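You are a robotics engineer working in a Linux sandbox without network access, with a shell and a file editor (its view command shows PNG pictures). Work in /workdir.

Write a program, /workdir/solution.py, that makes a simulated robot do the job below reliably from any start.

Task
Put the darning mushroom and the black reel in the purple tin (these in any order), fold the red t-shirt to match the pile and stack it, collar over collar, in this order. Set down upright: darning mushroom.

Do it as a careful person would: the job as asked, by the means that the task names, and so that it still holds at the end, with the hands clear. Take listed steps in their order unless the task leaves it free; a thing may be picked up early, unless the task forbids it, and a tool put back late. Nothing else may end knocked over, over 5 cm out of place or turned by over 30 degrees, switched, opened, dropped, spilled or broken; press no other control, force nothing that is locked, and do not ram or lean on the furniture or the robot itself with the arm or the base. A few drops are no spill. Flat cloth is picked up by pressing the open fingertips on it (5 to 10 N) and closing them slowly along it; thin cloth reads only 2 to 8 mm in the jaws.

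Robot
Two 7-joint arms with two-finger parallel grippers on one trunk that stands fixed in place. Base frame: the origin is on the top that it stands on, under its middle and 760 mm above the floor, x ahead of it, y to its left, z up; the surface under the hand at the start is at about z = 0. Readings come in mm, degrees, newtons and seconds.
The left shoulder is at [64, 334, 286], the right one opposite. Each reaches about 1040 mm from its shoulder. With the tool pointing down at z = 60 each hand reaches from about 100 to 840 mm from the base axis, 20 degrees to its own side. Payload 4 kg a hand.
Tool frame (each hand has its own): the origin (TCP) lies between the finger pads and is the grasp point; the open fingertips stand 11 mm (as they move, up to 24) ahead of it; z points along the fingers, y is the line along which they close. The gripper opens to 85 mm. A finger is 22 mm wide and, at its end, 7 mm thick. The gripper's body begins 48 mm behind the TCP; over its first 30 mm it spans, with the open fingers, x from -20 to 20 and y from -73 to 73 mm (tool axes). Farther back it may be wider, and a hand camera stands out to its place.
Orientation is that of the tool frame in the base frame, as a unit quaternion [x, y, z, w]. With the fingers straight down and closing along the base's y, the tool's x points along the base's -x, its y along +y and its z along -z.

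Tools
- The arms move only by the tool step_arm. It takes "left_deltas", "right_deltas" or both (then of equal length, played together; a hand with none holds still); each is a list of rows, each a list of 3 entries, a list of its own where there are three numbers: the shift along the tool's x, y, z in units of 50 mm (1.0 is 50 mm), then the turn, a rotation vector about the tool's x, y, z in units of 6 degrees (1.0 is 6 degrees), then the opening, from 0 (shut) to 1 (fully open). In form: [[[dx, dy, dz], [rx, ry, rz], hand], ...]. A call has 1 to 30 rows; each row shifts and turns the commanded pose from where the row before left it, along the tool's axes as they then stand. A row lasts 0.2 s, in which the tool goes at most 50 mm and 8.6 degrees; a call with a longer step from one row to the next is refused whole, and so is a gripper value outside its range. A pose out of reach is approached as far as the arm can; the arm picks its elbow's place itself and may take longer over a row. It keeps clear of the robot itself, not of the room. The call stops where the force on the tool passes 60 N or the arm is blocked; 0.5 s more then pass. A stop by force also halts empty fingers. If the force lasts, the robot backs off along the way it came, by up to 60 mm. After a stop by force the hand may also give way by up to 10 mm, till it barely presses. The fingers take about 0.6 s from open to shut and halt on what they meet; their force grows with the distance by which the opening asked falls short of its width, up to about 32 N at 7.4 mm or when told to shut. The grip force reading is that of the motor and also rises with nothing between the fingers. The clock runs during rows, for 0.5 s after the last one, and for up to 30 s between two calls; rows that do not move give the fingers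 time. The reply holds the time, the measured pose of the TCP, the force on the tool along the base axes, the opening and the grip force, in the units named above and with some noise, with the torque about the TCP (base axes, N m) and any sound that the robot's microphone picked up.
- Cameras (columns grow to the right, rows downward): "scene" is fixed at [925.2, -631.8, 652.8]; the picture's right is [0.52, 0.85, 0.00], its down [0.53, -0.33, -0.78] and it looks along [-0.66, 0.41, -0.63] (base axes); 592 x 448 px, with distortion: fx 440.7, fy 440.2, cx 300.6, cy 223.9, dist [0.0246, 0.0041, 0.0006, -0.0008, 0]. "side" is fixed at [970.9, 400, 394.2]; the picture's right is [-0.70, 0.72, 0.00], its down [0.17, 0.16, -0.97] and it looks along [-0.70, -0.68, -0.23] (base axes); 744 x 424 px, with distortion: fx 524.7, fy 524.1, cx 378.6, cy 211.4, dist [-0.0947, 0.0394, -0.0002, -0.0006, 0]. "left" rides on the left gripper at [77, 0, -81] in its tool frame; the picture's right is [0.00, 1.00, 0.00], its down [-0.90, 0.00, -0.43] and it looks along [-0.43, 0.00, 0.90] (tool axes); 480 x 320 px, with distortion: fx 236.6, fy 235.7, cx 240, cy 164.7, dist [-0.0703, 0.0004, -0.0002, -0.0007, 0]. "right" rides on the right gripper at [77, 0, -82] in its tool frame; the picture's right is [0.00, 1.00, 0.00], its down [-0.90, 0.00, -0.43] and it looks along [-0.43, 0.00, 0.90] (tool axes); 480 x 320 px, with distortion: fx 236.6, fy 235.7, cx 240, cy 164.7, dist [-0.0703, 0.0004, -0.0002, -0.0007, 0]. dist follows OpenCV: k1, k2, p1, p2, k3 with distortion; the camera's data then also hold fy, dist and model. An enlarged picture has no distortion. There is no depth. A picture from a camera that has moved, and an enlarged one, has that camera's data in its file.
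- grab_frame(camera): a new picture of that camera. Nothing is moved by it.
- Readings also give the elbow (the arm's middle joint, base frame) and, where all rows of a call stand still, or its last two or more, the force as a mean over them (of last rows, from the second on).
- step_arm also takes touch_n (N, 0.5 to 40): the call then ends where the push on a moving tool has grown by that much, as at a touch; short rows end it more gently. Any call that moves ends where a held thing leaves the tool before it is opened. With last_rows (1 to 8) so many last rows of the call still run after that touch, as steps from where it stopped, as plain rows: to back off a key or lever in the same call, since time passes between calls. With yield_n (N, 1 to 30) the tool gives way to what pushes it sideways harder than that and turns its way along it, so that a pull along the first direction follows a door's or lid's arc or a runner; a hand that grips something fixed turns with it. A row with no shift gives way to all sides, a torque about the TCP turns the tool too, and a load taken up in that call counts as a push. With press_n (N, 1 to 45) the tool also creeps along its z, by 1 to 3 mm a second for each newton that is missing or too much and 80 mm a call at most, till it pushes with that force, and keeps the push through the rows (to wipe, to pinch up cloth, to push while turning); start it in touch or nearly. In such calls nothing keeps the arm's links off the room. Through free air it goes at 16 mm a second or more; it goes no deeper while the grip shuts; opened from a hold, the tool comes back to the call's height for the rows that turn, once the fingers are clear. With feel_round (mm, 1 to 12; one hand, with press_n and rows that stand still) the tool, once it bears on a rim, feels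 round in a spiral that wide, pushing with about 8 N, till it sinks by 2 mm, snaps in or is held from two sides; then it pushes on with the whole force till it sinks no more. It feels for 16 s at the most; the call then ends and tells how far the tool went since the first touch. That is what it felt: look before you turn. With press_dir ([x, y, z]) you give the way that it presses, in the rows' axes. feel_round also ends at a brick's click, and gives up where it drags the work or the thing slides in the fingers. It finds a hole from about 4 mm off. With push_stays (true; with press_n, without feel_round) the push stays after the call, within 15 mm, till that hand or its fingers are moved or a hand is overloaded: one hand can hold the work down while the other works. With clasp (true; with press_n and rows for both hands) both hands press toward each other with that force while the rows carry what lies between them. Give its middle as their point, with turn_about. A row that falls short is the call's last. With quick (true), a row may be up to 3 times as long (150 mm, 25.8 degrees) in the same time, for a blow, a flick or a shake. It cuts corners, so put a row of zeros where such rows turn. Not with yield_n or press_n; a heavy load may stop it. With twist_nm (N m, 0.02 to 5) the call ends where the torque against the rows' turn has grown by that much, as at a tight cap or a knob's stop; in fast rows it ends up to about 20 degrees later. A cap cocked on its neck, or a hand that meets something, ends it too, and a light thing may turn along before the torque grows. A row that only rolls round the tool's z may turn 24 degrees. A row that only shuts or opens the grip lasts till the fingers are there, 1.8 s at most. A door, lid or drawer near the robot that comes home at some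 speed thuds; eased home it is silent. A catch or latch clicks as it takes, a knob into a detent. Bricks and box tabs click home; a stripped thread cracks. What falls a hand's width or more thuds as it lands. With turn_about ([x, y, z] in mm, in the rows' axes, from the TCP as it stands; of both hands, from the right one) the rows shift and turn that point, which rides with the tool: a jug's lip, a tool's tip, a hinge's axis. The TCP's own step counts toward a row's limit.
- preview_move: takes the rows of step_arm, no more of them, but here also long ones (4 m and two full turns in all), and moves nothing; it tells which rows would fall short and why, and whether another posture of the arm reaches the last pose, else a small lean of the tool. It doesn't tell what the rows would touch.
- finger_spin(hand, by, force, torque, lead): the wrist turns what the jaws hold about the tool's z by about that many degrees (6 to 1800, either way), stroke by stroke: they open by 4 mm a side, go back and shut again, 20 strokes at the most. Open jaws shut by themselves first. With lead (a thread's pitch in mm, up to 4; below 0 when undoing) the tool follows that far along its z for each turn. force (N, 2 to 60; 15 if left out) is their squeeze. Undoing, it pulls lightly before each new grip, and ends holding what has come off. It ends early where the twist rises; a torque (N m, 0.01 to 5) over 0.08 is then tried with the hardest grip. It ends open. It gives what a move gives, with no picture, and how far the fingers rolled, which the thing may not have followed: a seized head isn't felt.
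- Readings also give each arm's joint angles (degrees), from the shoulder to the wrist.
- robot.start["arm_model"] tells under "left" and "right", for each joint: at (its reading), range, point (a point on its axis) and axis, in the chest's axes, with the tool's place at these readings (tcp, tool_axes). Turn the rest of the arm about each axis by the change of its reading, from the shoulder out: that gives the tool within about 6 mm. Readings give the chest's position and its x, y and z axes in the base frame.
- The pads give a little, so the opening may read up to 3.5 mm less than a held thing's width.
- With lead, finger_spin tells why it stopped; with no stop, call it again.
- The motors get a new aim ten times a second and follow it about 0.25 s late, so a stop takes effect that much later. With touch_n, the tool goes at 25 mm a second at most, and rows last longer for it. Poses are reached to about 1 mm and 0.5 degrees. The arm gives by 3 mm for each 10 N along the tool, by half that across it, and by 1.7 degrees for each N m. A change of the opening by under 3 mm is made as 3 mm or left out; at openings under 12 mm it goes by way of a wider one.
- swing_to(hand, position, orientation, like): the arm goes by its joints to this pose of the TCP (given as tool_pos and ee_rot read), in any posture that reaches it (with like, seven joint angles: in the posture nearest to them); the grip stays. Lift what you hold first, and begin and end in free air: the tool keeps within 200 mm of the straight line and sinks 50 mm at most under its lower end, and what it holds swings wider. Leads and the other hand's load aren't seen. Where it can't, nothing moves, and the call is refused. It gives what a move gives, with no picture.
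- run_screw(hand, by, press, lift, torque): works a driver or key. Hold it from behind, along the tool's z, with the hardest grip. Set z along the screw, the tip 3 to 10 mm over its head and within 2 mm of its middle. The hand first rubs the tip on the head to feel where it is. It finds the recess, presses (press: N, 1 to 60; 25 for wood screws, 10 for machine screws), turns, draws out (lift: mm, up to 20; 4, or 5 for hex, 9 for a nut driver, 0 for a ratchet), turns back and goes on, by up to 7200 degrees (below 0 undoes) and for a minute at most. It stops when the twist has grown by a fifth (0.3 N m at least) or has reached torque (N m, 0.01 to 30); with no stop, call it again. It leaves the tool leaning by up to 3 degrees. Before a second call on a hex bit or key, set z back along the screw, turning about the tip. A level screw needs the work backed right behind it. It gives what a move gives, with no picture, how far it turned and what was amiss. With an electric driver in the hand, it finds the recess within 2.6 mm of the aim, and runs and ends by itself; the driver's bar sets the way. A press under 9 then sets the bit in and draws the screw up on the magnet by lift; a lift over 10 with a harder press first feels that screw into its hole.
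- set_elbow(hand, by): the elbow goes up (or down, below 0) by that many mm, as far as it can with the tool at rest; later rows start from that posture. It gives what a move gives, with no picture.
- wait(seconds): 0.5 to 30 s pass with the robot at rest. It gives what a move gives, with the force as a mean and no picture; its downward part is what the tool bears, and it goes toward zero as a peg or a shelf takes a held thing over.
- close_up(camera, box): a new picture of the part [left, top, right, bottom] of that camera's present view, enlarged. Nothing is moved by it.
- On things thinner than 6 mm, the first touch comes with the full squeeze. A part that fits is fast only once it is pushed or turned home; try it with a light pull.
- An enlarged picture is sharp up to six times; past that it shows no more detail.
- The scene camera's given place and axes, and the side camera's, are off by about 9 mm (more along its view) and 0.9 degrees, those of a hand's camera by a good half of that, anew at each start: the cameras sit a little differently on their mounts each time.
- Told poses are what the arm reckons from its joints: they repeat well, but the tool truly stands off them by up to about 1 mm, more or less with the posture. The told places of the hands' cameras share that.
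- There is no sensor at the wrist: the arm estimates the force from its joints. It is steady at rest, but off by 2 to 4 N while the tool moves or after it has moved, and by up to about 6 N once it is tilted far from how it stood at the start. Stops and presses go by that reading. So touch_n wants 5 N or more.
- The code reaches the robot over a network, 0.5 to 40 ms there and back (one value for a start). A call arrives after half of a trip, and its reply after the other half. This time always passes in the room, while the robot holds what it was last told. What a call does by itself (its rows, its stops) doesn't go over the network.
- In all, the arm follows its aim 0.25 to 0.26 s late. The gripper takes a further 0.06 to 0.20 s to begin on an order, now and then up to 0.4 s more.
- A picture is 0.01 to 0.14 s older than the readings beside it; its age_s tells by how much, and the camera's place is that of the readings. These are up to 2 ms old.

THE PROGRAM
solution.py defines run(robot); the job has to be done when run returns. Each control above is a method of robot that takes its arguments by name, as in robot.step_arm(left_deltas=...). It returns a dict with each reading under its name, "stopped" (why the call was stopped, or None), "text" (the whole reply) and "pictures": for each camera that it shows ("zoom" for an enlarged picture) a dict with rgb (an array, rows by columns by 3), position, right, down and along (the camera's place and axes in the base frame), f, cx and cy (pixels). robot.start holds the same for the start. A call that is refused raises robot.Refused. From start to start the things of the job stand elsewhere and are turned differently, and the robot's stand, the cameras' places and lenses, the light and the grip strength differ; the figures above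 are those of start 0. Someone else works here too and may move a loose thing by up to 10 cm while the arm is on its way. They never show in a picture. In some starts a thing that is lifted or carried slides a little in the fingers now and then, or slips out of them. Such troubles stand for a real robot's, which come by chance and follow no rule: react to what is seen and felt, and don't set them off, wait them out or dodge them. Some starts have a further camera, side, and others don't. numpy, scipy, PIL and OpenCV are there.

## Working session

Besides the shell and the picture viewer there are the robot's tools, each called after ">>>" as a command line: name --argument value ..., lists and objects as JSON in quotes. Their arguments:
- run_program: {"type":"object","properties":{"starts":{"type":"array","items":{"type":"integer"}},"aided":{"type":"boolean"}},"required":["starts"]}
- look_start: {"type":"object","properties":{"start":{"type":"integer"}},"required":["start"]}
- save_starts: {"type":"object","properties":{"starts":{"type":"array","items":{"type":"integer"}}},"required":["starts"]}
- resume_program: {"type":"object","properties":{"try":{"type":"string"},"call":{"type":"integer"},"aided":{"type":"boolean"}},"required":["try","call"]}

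Start 0 reads:
time: 0.0
left_tool_pos: [457.4, -46.4, 372.6]
left_ee_rot: [0.0, 1.0, 0.0, 0.0]
left_ft_force: [0.0, 0.0, 0.0]
left_wrist_torque: [0.0, 0.0, 0.0]
left_finger_gap: 85.2
left_finger_force: 0.0
left_joint angles: [43.8, 34.2, 1.1, 47.0, -0.6, 98.8, 137.0]
left_elbow: [235.2, 170.1, 634.0]
right_tool_pos: [435.3, -549.1, 363.4]
right_ee_rot: [0.0, 1.0, 0.0, 0.0]
right_ft_force: [0.0, 0.0, 0.0]
right_wrist_torque: [0.0, 0.0, 0.0]
right_finger_gap: 85.2
right_finger_force: 0.1
right_joint angles: [-3.2, 18.5, 39.8, 77.3, -11.7, 88.3, -138.1]
right_elbow: [197.2, -343.9, 684.1]
chest position: [0.0, 0.0, 285.9]
chest axes: [[1.0, 0.0, 0.0], [0.0, 1.0, 0.0], [0.0, 0.0, 1.0]]
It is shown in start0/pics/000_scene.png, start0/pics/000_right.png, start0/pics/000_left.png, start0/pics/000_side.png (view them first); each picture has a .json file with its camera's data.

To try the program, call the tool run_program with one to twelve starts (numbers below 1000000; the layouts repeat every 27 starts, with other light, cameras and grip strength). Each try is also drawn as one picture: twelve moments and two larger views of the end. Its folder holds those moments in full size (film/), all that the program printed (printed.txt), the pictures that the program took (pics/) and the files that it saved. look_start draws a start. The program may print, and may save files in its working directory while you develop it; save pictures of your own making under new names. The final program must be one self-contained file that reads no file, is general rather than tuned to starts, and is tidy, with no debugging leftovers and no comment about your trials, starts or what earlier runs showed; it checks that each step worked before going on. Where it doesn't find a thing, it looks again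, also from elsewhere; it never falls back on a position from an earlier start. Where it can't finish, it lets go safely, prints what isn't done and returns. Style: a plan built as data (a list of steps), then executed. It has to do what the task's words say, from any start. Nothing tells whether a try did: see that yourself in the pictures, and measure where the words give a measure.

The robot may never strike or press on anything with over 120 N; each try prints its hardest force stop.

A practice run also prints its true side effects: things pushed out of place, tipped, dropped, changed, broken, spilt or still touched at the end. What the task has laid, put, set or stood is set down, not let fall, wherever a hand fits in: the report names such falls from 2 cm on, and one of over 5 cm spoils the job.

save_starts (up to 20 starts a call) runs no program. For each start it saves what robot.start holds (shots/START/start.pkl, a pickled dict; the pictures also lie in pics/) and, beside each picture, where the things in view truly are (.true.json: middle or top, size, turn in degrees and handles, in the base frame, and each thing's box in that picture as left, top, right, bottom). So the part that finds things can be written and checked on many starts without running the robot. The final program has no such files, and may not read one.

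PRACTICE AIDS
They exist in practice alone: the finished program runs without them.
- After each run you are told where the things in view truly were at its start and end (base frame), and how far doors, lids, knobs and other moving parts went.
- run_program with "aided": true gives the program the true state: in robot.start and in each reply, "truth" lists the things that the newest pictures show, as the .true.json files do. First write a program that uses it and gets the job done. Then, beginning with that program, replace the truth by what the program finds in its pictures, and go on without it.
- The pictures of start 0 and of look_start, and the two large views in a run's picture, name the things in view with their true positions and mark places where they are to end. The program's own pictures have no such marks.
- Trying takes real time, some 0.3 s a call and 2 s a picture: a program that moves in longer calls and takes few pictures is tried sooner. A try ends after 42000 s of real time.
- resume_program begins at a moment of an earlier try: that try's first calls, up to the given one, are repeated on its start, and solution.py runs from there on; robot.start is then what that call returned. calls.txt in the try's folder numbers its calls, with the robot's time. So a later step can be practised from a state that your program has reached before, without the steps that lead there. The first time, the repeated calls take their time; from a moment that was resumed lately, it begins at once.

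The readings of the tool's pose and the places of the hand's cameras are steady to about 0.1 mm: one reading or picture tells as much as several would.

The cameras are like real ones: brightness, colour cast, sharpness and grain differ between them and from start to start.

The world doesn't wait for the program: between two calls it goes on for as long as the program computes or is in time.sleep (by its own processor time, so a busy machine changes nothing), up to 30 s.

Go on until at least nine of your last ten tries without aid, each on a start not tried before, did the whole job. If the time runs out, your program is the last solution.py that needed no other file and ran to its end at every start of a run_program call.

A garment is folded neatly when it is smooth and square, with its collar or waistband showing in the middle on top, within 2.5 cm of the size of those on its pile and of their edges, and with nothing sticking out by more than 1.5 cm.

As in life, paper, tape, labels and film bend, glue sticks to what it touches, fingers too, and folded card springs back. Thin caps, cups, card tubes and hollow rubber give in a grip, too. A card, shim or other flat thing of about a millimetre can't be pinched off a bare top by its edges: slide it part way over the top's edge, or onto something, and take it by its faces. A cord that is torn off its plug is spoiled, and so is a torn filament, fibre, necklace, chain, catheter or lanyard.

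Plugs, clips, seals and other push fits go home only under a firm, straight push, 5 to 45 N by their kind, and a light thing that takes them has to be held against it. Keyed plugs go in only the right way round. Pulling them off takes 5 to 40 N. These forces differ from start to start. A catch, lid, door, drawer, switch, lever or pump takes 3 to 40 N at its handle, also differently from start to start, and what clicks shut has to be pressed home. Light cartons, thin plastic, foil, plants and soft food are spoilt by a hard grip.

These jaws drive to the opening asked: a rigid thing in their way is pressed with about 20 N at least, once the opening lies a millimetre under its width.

```bash
cd /workdir; ls -laR . | head -50; cat start0/pics/*.json; python3 -c "import sys, numpy, scipy, cv2, PIL; print(sys.version, numpy.__version__, scipy.__version__, cv2.__version__)"; nproc; free -g
```

```text
.:
total 16
drwxr-xr-x  4 agent agent 4096 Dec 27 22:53 .
drwxr-xr-x 22 root  root  4096 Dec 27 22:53 ..
drwxr-xr-x  2 agent agent 4096 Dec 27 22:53 pics
drwxr-xr-x  3 agent agent 4096 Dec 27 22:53 start0

./pics:
total 8
drwxr-xr-x 2 agent agent 4096 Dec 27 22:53 .
drwxr-xr-x 4 agent agent 4096 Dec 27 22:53 ..

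./start0:
total 12
drwxr-xr-x 3 agent agent 4096 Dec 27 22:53 .
drwxr-xr-x 4 agent agent 4096 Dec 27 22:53 ..
drwxr-xr-x 2 agent agent 4096 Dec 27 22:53 pics

./start0/pics:
total 1212
drwxr-xr-x 2 agent agent   4096 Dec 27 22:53 .
drwxr-xr-x 3 agent agent   4096 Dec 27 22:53 ..
-rw-r--r-- 1 agent agent    273 Jan  1  1970 000_left.json
-rw-r--r-- 1 agent agent 204005 Jan  1  1970 000_left.png
-rw-r--r-- 1 agent agent    273 Jan  1  1970 000_right.json
-rw-r--r-- 1 agent agent 206903 Jan  1  1970 000_right.png
-rw-r--r-- 1 agent agent    273 Jan  1  1970 000_scene.json
-rw-r--r-- 1 agent agent 381294 Jan  1  1970 000_scene.png
-rw-r--r-- 1 agent agent    274 Jan  1  1970 000_side.json
-rw-r--r-- 1 agent agent 416140 Jan  1  1970 000_side.png
{"position": [380.6, -46.0, 453.4], "right": [0.001, 1.0, -0.0008], "down": [0.9027, -0.0005, 0.4304], "along": [0.4304, -0.0012, -0.9027], "f": 236.6, "cx": 240.0, "cy": 164.7, "fy": 235.7, "dist": [-0.0703, 0.0004, -0.0002, -0.0007, 0], "model": "radial", "age_s": 0.044}{"position": [358.2, -550.0, 445.0], "right": [0.0007, 1.0, -0.0009], "down": [0.903, -0.0002, 0.4296], "along": [0.4296, -0.0011, -0.903], "f": 236.6, "cx": 240.0, "cy": 164.7, "fy": 235.7, "dist": [-0.0703, 0.0004, -0.0002, -0.0007, 0], "model": "radial", "age_s": 0.021}{"position": [925.2, -631.8, 652.8], "right": [0.5244, 0.8515, 0.0], "down": [0.5334, -0.3285, -0.7795], "along": [-0.6637, 0.4087, -0.6264], "f": 440.7, "cx": 300.6, "cy": 223.9, "fy": 440.2, "dist": [0.0246, 0.0041, 0.0006, -0.0008, 0], "model": "radial", "age_s": 0.041}{"position": [970.9, 400.0, 394.2], "right": [-0.6984, 0.7157, 0.0], "down": [0.1677, 0.1637, -0.9721], "along": [-0.6958, -0.679, -0.2344], "f": 524.7, "cx": 378.6, "cy": 211.4, "fy": 524.1, "dist": [-0.0947, 0.0394, -0.0002, -0.0006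, 0], "model": "radial", "age_s": 0.029}3.13.15 (main, Aug  5 2026, 12:25:43) [GCC 15.3.0] 2.3.5 1.16.1 4.12.0
2
               total        used        free      shared  buff/cache   available
Mem:               3           0           3           0           0           3
Swap:              0           0           0
```

View /workdir/start0/pics/000_scene.png

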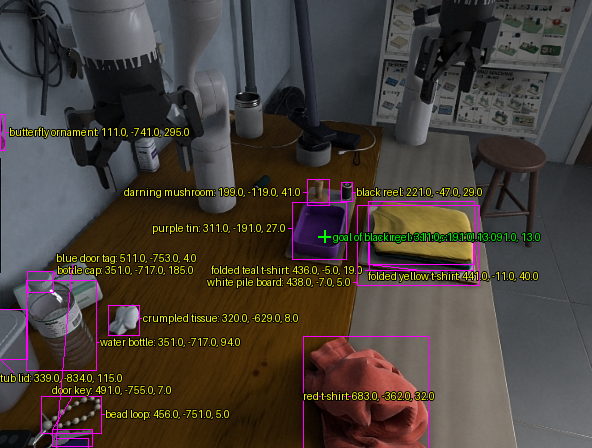

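View /workdir/start0/pics/000_right.png

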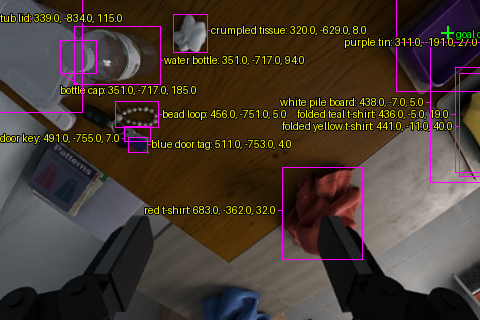

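View /workdir/start0/pics/000_left.png

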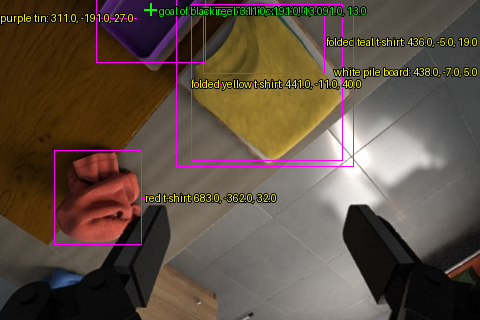

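View /workdir/start0/pics/000_side.png

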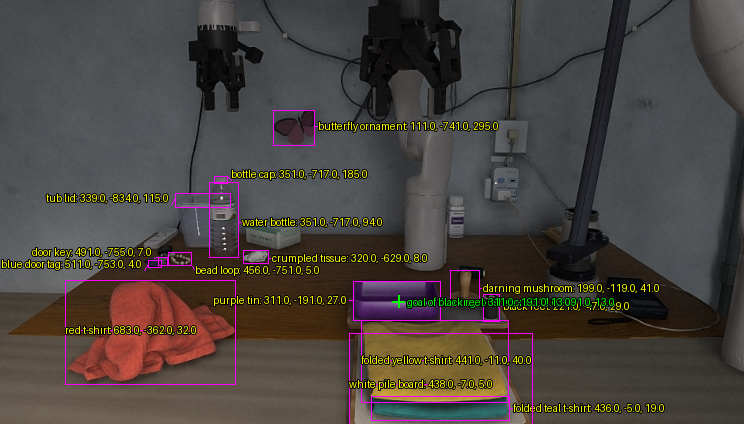

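>>> save_starts --starts '[0,1,2,3,4,5,6,7,8,9,10,11,12,13]'

```text
shots/0: start.pkl, pics/000_scene.true.json, pics/000_right.true.json, pics/000_left.true.json, pics/000_side.true.json
shots/1: start.pkl, pics/000_scene.true.json, pics/000_right.true.json, pics/000_left.true.json, pics/000_side.true.json
shots/2: start.pkl, pics/000_scene.true.json, pics/000_right.true.json, pics/000_left.true.json, pics/000_side.true.json
shots/3: start.pkl, pics/000_scene.true.json, pics/000_right.true.json, pics/000_left.true.json, pics/000_side.true.json
shots/4: start.pkl, pics/000_scene.true.json, pics/000_right.true.json, pics/000_left.true.json, pics/000_side.true.json
shots/5: start.pkl, pics/000_scene.true.json, pics/000_right.true.json, pics/000_left.true.json, pics/000_side.true.json
shots/6: start.pkl, pics/000_scene.true.json, pics/000_right.true.json, pics/000_left.true.json, pics/000_side.true.json
shots/7: start.pkl, pics/000_scene.true.json, pics/000_right.true.json, pics/000_left.true.json, pics/000_side.true.json
shots/8: start.pkl, pics/000_scene.true.json, pics/000_right.true.json, pics/000_left.true.json, pics/000_side.true.json
shots/9: start.pkl, pics/000_scene.true.json, pics/000_right.true.json, pics/000_left.true.json, pics/000_side.true.json
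shots/10: start.pkl, pics/000_scene.true.json, pics/000_right.true.json, pics/000_left.true.json, pics/000_side.true.json
shots/11: start.pkl, pics/000_scene.true.json, pics/000_right.true.json, pics/000_left.true.json, pics/000_side.true.json
shots/12: start.pkl, pics/000_scene.true.json, pics/000_right.true.json, pics/000_left.true.json, pics/000_side.true.json
shots/13: start.pkl, pics/000_scene.true.json, pics/000_right.true.json, pics/000_left.true.json, pics/000_side.true.json
```

```bash
cd /workdir; ls shots/0 shots/0/pics; cat shots/0/pics/000_scene.true.json; echo; python3 -c "
import pickle
s=pickle.load(open('shots/0/start.pkl','rb'))
for k,v in s.items():
    if k=='pictures':
        for c,p in v.items(): print(c,{kk:(vv if kk!='rgb' else vv.shape) for kk,vv in p.items()})
    else: print(k,repr(v))
"
```

```text
shots/0:
pics
start.pkl

shots/0/pics:
000_left.json
000_left.png
000_left.true.json
000_right.json
000_right.png
000_right.true.json
000_scene.json
000_scene.png
000_scene.true.json
000_side.json
000_side.png
000_side.true.json
{"time_s": 0.0, "things": [{"name": "darning mushroom", "centre": [199.0, -119.0, 41.0], "size": [54.0, 54.0, 64.0], "yaw": 135.0, "tilt": 0, "foot_top_z": [9.0, 73.0], "box": [307, 179, 329, 205]}, {"name": "purple tin", "top": [311.0, -191.0, 13.0], "size": [144.0, 94.0], "yaw": 135.0}, {"name": "black reel", "centre": [221.0, -47.0, 29.0], "size": [25.0, 24.0, 40.0], "yaw": 135.0, "tilt": 0, "foot_top_z": [9.0, 49.0], "box": [341, 182, 352, 201]}, {"name": "red t-shirt", "centre": [683.0, -362.0, 32.0], "corners": [[582.0, -401.0, 2.0], [803.0, -383.0, 4.0], [791.0, -327.0, 4.0], [567.0, -313.0, 8.0]], "top_z": 111.0, "own_corners": [[736.0, -303.0, 1.0], [691.0, -360.0, 1.0], [579.0, -328.0, 1.0], [776.0, -378.0, 1.0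]], "lies_open": 0.2, "neck": [608.0, -406.0, 5.0], "box": [303, 336, 428, 451]}, {"name": "bottle cap", "centre": [351.0, -717.0, 185.0], "size": [30.0, 30.0, 12.0], "yaw": 147.0, "tilt": 0, "foot_top_z": [179.0, 191.0], "box": [27, 271, 53, 292]}, {"name": "folded yellow t-shirt", "centre": [441.0, -11.0, 40.0], "size": [189.0, 229.0, 21.0], "yaw": 136.0, "tilt": 0, "foot_top_z": [30.0, 51.0], "box": [368, 201, 474, 264]}, {"name": "water bottle", "centre": [351.0, -717.0, 94.0], "size": [62.0, 62.0, 188.0], "yaw": 147.0, "tilt": 0, "foot_top_z": [0.0, 188.0], "box": [26, 280, 96, 370]}, {"name": "folded teal t-shirt", "centre": [436.0, -5.0, 19.0], "size": [189.0, 229.0, 21.0], "yaw": 134.0, "tilt": 0, "foot_top_z": [7.0, 31.0], "box": [369, 241, 473, 270]}, {"name": "white pile board", "centre": [438.0, -7.0, 5.0], "size": [220.0, 250.0, 9.0], "yaw": 135.0, "tilt": 0, "foot_top_z": [0.0, 9.0], "box": [357, 205, 479, 285]}, {"name": "crumpled tissue", "centre": [320.0, -629.0, 8.0], "corners": [[289.0, -629.0, 12.0], [325.0, -660.0, 3.0], [345.0, -623.0, 7.0], [318.0, -604.0, 7.0]], "top_z": 24.0, "own_corners": [[343.0, -640.0, 0.0], [324.0, -607.0, 0.0], [301.0, -620.0, 0.0], [315.0, -656.0, 0.0]], "lies_open": 0.56, "box": [108, 305, 139, 335]}, {"name": "butterfly ornament", "centre": [111.0, -741.0, 295.0], "size": [109.0, 93.0, 34.0], "yaw": 135.0, "tilt": 90, "foot_top_z": [249.0, 342.0], "box": [0, 114, 5, 150]}, {"name": "tub lid", "centre": [339.0, -834.0, 115.0], "size": [121.0, 129.0, 7.0], "yaw": 139.0, "tilt": 0, "foot_top_z": [112.0, 119.0], "box": [-1, 309, 27, 359]}, {"name": "purple tin", "centre": [311.0, -191.0, 27.0], "size": [150.0, 100.0, 36.0], "yaw": 135.0, "tilt": 0, "foot_top_z": [9.0, 45.0], "box": [292, 202, 346, 259]}, {"name": "bead loop",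 "centre": [456.0, -751.0, 5.0], "moves": "turns", "axis": [0.0, 0.0, 1.0], "pivot": [468.0, -780.0, 0.0], "now": 0.0, "shut_open": [-35.0, 35.0], "box": [41, 396, 101, 433]}, {"name": "door key", "centre": [491.0, -755.0, 7.0], "moves": "turns", "axis": [0.0, 0.0, 1.0], "pivot": [484.0, -774.0, 2.0], "now": 0.0, "shut_open": [-35.0, 35.0], "box": [52, 429, 92, 446]}, {"name": "blue door tag", "centre": [511.0, -753.0, 4.0], "moves": "turns", "axis": [0.0, 0.0, 1.0], "pivot": [488.0, -777.0, 2.0], "now": -0.0, "shut_open": [-35.0, 35.0], "box": [56, 438, 88, 453]}]}
stopped None
text 'time: 0.0\nleft_tool_pos: [457.4, -46.4, 372.6]\nleft_ee_rot: [0.0, 1.0, 0.0, 0.0]\nleft_ft_force: [0.0, 0.0, 0.0]\nleft_wrist_torque: [0.0, 0.0, 0.0]\nleft_finger_gap: 85.2\nleft_finger_force: 0.0\nleft_joint angles: [43.8, 34.2, 1.1, 47.0, -0.6, 98.8, 137.0]\nleft_elbow: [235.2, 170.1, 634.0]\nright_tool_pos: [435.3, -549.1, 363.4]\nright_ee_rot: [0.0, 1.0, 0.0, 0.0]\nright_ft_force: [0.0, 0.0, 0.0]\nright_wrist_torque: [0.0, 0.0, 0.0]\nright_finger_gap: 85.2\nright_finger_force: 0.1\nright_joint angles: [-3.2, 18.5, 39.8, 77.3, -11.7, 88.3, -138.1]\nright_elbow: [197.2, -343.9, 684.1]\nchest position: [0.0, 0.0, 285.9]\nchest axes: [[1.0, 0.0, 0.0], [0.0, 1.0, 0.0], [0.0, 0.0, 1.0]]'
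time 0.0
left_tool_pos [457.4, -46.4, 372.6]
left_ee_rot [0.0, 1.0, 0.0, 0.0]
left_ft_force [0.0, 0.0, 0.0]
left_wrist_torque [0.0, 0.0, 0.0]
left_finger_gap 85.2
left_finger_force 0.0
left_joint angles [43.8, 34.2, 1.1, 47.0, -0.6, 98.8, 137.0]
left_elbow [235.2, 170.1, 634.0]
right_tool_pos [435.3, -549.1, 363.4]
right_ee_rot [0.0, 1.0, 0.0, 0.0]
right_ft_force [0.0, 0.0, 0.0]
right_wrist_torque [0.0, 0.0, 0.0]
right_finger_gap 85.2
right_finger_force 0.1
right_joint angles [-3.2, 18.5, 39.8, 77.3, -11.7, 88.3, -138.1]
right_elbow [197.2, -343.9, 684.1]
chest position [0.0, 0.0, 285.9]
chest axes [[1.0, 0.0, 0.0], [0.0, 1.0, 0.0], [0.0, 0.0, 1.0]]
scene {'position': array([ 925.2, -631.8,  652.8]), 'right': array([0.5244, 0.8515, 0.    ]), 'down': array([ 0.5334, -0.3285, -0.7795]), 'along': array([-0.6637,  0.4087, -0.6264]), 'f': 440.7, 'cx': 300.6, 'cy': 223.9, 'fy': 440.2, 'dist': array([ 0.0246,  0.0041,  0.0006, -0.0008,  0.    ]), 'model': 'radial', 'age_s': 0.041, 'rgb': (448, 592, 3)}
right {'position': array([ 358.2, -550. ,  445. ]), 'right': array([ 7.e-04,  1.e+00, -9.e-04]), 'down': array([ 9.030e-01, -2.000e-04,  4.296e-01]), 'along': array([ 0.4296, -0.0011, -0.903 ]), 'f': 236.6, 'cx': 240.0, 'cy': 164.7, 'fy': 235.7, 'dist': array([-0.0703,  0.0004, -0.0002, -0.0007,  0.    ]), 'model': 'radial', 'age_s': 0.021, 'rgb': (320, 480, 3)}
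left {'position': array([380.6, -46. , 453.4]), 'right': array([ 1.e-03,  1.e+00, -8.e-04]), 'down': array([ 9.027e-01, -5.000e-04,  4.304e-01]), 'along': array([ 0.4304, -0.0012, -0.9027]), 'f': 236.6, 'cx': 240.0, 'cy': 164.7, 'fy': 235.7, 'dist': array([-0.0703,  0.0004, -0.0002, -0.0007,  0.    ]), 'model': 'radial', 'age_s': 0.044, 'rgb': (320, 480, 3)}
side {'position': array([970.9, 400. , 394.2]), 'right': array([-0.6984,  0.7157,  0.    ]), 'down': array([ 0.1677,  0.1637, -0.9721]), 'along': array([-0.6958, -0.679 , -0.2344]), 'f': 524.7, 'cx': 378.6, 'cy': 211.4, 'fy': 524.1, 'dist': array([-0.0947,  0.0394, -0.0002, -0.0006,  0.    ]), 'model': 'radial', 'age_s': 0.029, 'rgb': (424, 744, 3)}
arm_model {'left': {'at': [43.76, 34.21, 1.08, 46.97, -0.61, 98.82, 137.03], 'range': [[-175.0, 175.0], [-126.0, 126.0], [-175.0, 175.0], [2.0, 145.0], [-175.0, 175.0], [-117.0, 117.0], [-175.0, 175.0]], 'point': [[60.0, 330.0, -128.3], [63.7, 333.9, 0.0], [153.6, 256.7, 174.0], [234.6, 170.2, 347.9], [381.0, 25.2, 379.8], [457.5, -46.3, 396.1], [457.4, -46.4, 228.6]], 'axis': [[0.0, 0.0, -1.0], [0.6917, 0.7222, 0.0], [0.4061, -0.3889, 0.827], [0.6802, 0.7329, 0.0106], [0.7232, -0.6734, 0.1534], [0.6815, 0.7319, 0.0002], [0.0002, 0.0001, -1.0]], 'slides': [False, False, False, False, False, False, False], 'tcp': [457.5, -46.4, 86.6], 'tool_axes': [[-1.0, -0.0001, -0.0002], [-0.0001, 1.0, 0.0001], [0.0002, 0.0001, -1.0]]}, 'right': {'at': [-3.16, 18.5, 39.81, 77.3, -11.71, 88.33, -138.14], 'range': [[-175.0, 175.0], [-126.0, 126.0], [-175.0, 175.0], [2.0, 145.0], [-175.0, 175.0], [-117.0, 117.0], [-175.0, 175.0]], 'point': [[60.0, -330.0, -128.3], [59.7, -335.4, 0.0], [126.0, -345.4, 199.5], [196.8, -344.4, 397.7], [356.2, -478.7, 390.3], [435.2, -549.2, 387.2], [435.3, -549.1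, 219.8]], 'axis': [[0.0, 0.0, 1.0], [0.0552, 0.9985, 0.0], [-0.3169, 0.0175, -0.9483], [0.6486, 0.7335, -0.2032], [-0.7448, 0.6666, 0.0293], [0.6669, 0.7451, -0.0002], [0.0003, 0.0, 1.0]], 'slides': [False, False, False, False, False, False, False], 'tcp': [435.2, -549.1, 77.7], 'tool_axes': [[-1.0, -0.0005, 0.0003], [-0.0005, 1.0, 0.0], [-0.0003, 0.0, -1.0]]}}
```

>>> save_starts --starts '[14,15,16,17,18,19,20,21,22,23,24,25,26]'

```text
shots/14: start.pkl, pics/000_scene.true.json, pics/000_right.true.json, pics/000_left.true.json, pics/000_side.true.json
shots/15: start.pkl, pics/000_scene.true.json, pics/000_right.true.json, pics/000_left.true.json, pics/000_side.true.json
shots/16: start.pkl, pics/000_scene.true.json, pics/000_right.true.json, pics/000_left.true.json, pics/000_side.true.json
shots/17: start.pkl, pics/000_scene.true.json, pics/000_right.true.json, pics/000_left.true.json, pics/000_side.true.json
shots/18: start.pkl, pics/000_scene.true.json, pics/000_right.true.json, pics/000_left.true.json, pics/000_side.true.json
shots/19: start.pkl, pics/000_scene.true.json, pics/000_right.true.json, pics/000_left.true.json, pics/000_side.true.json
shots/20: start.pkl, pics/000_scene.true.json, pics/000_right.true.json, pics/000_left.true.json, pics/000_side.true.json
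shots/21: start.pkl, pics/000_scene.true.json, pics/000_right.true.json, pics/000_left.true.json, pics/000_side.true.json
shots/22: start.pkl, pics/000_scene.true.json, pics/000_right.true.json, pics/000_left.true.json, pics/000_side.true.json
shots/23: start.pkl, pics/000_scene.true.json, pics/000_right.true.json, pics/000_left.true.json, pics/000_side.true.json
shots/24: start.pkl, pics/000_scene.true.json, pics/000_right.true.json, pics/000_left.true.json, pics/000_side.true.json
shots/25: start.pkl, pics/000_scene.true.json, pics/000_right.true.json, pics/000_left.true.json, pics/000_side.true.json
shots/26: start.pkl, pics/000_scene.true.json, pics/000_right.true.json, pics/000_left.true.json, pics/000_side.true.json
```

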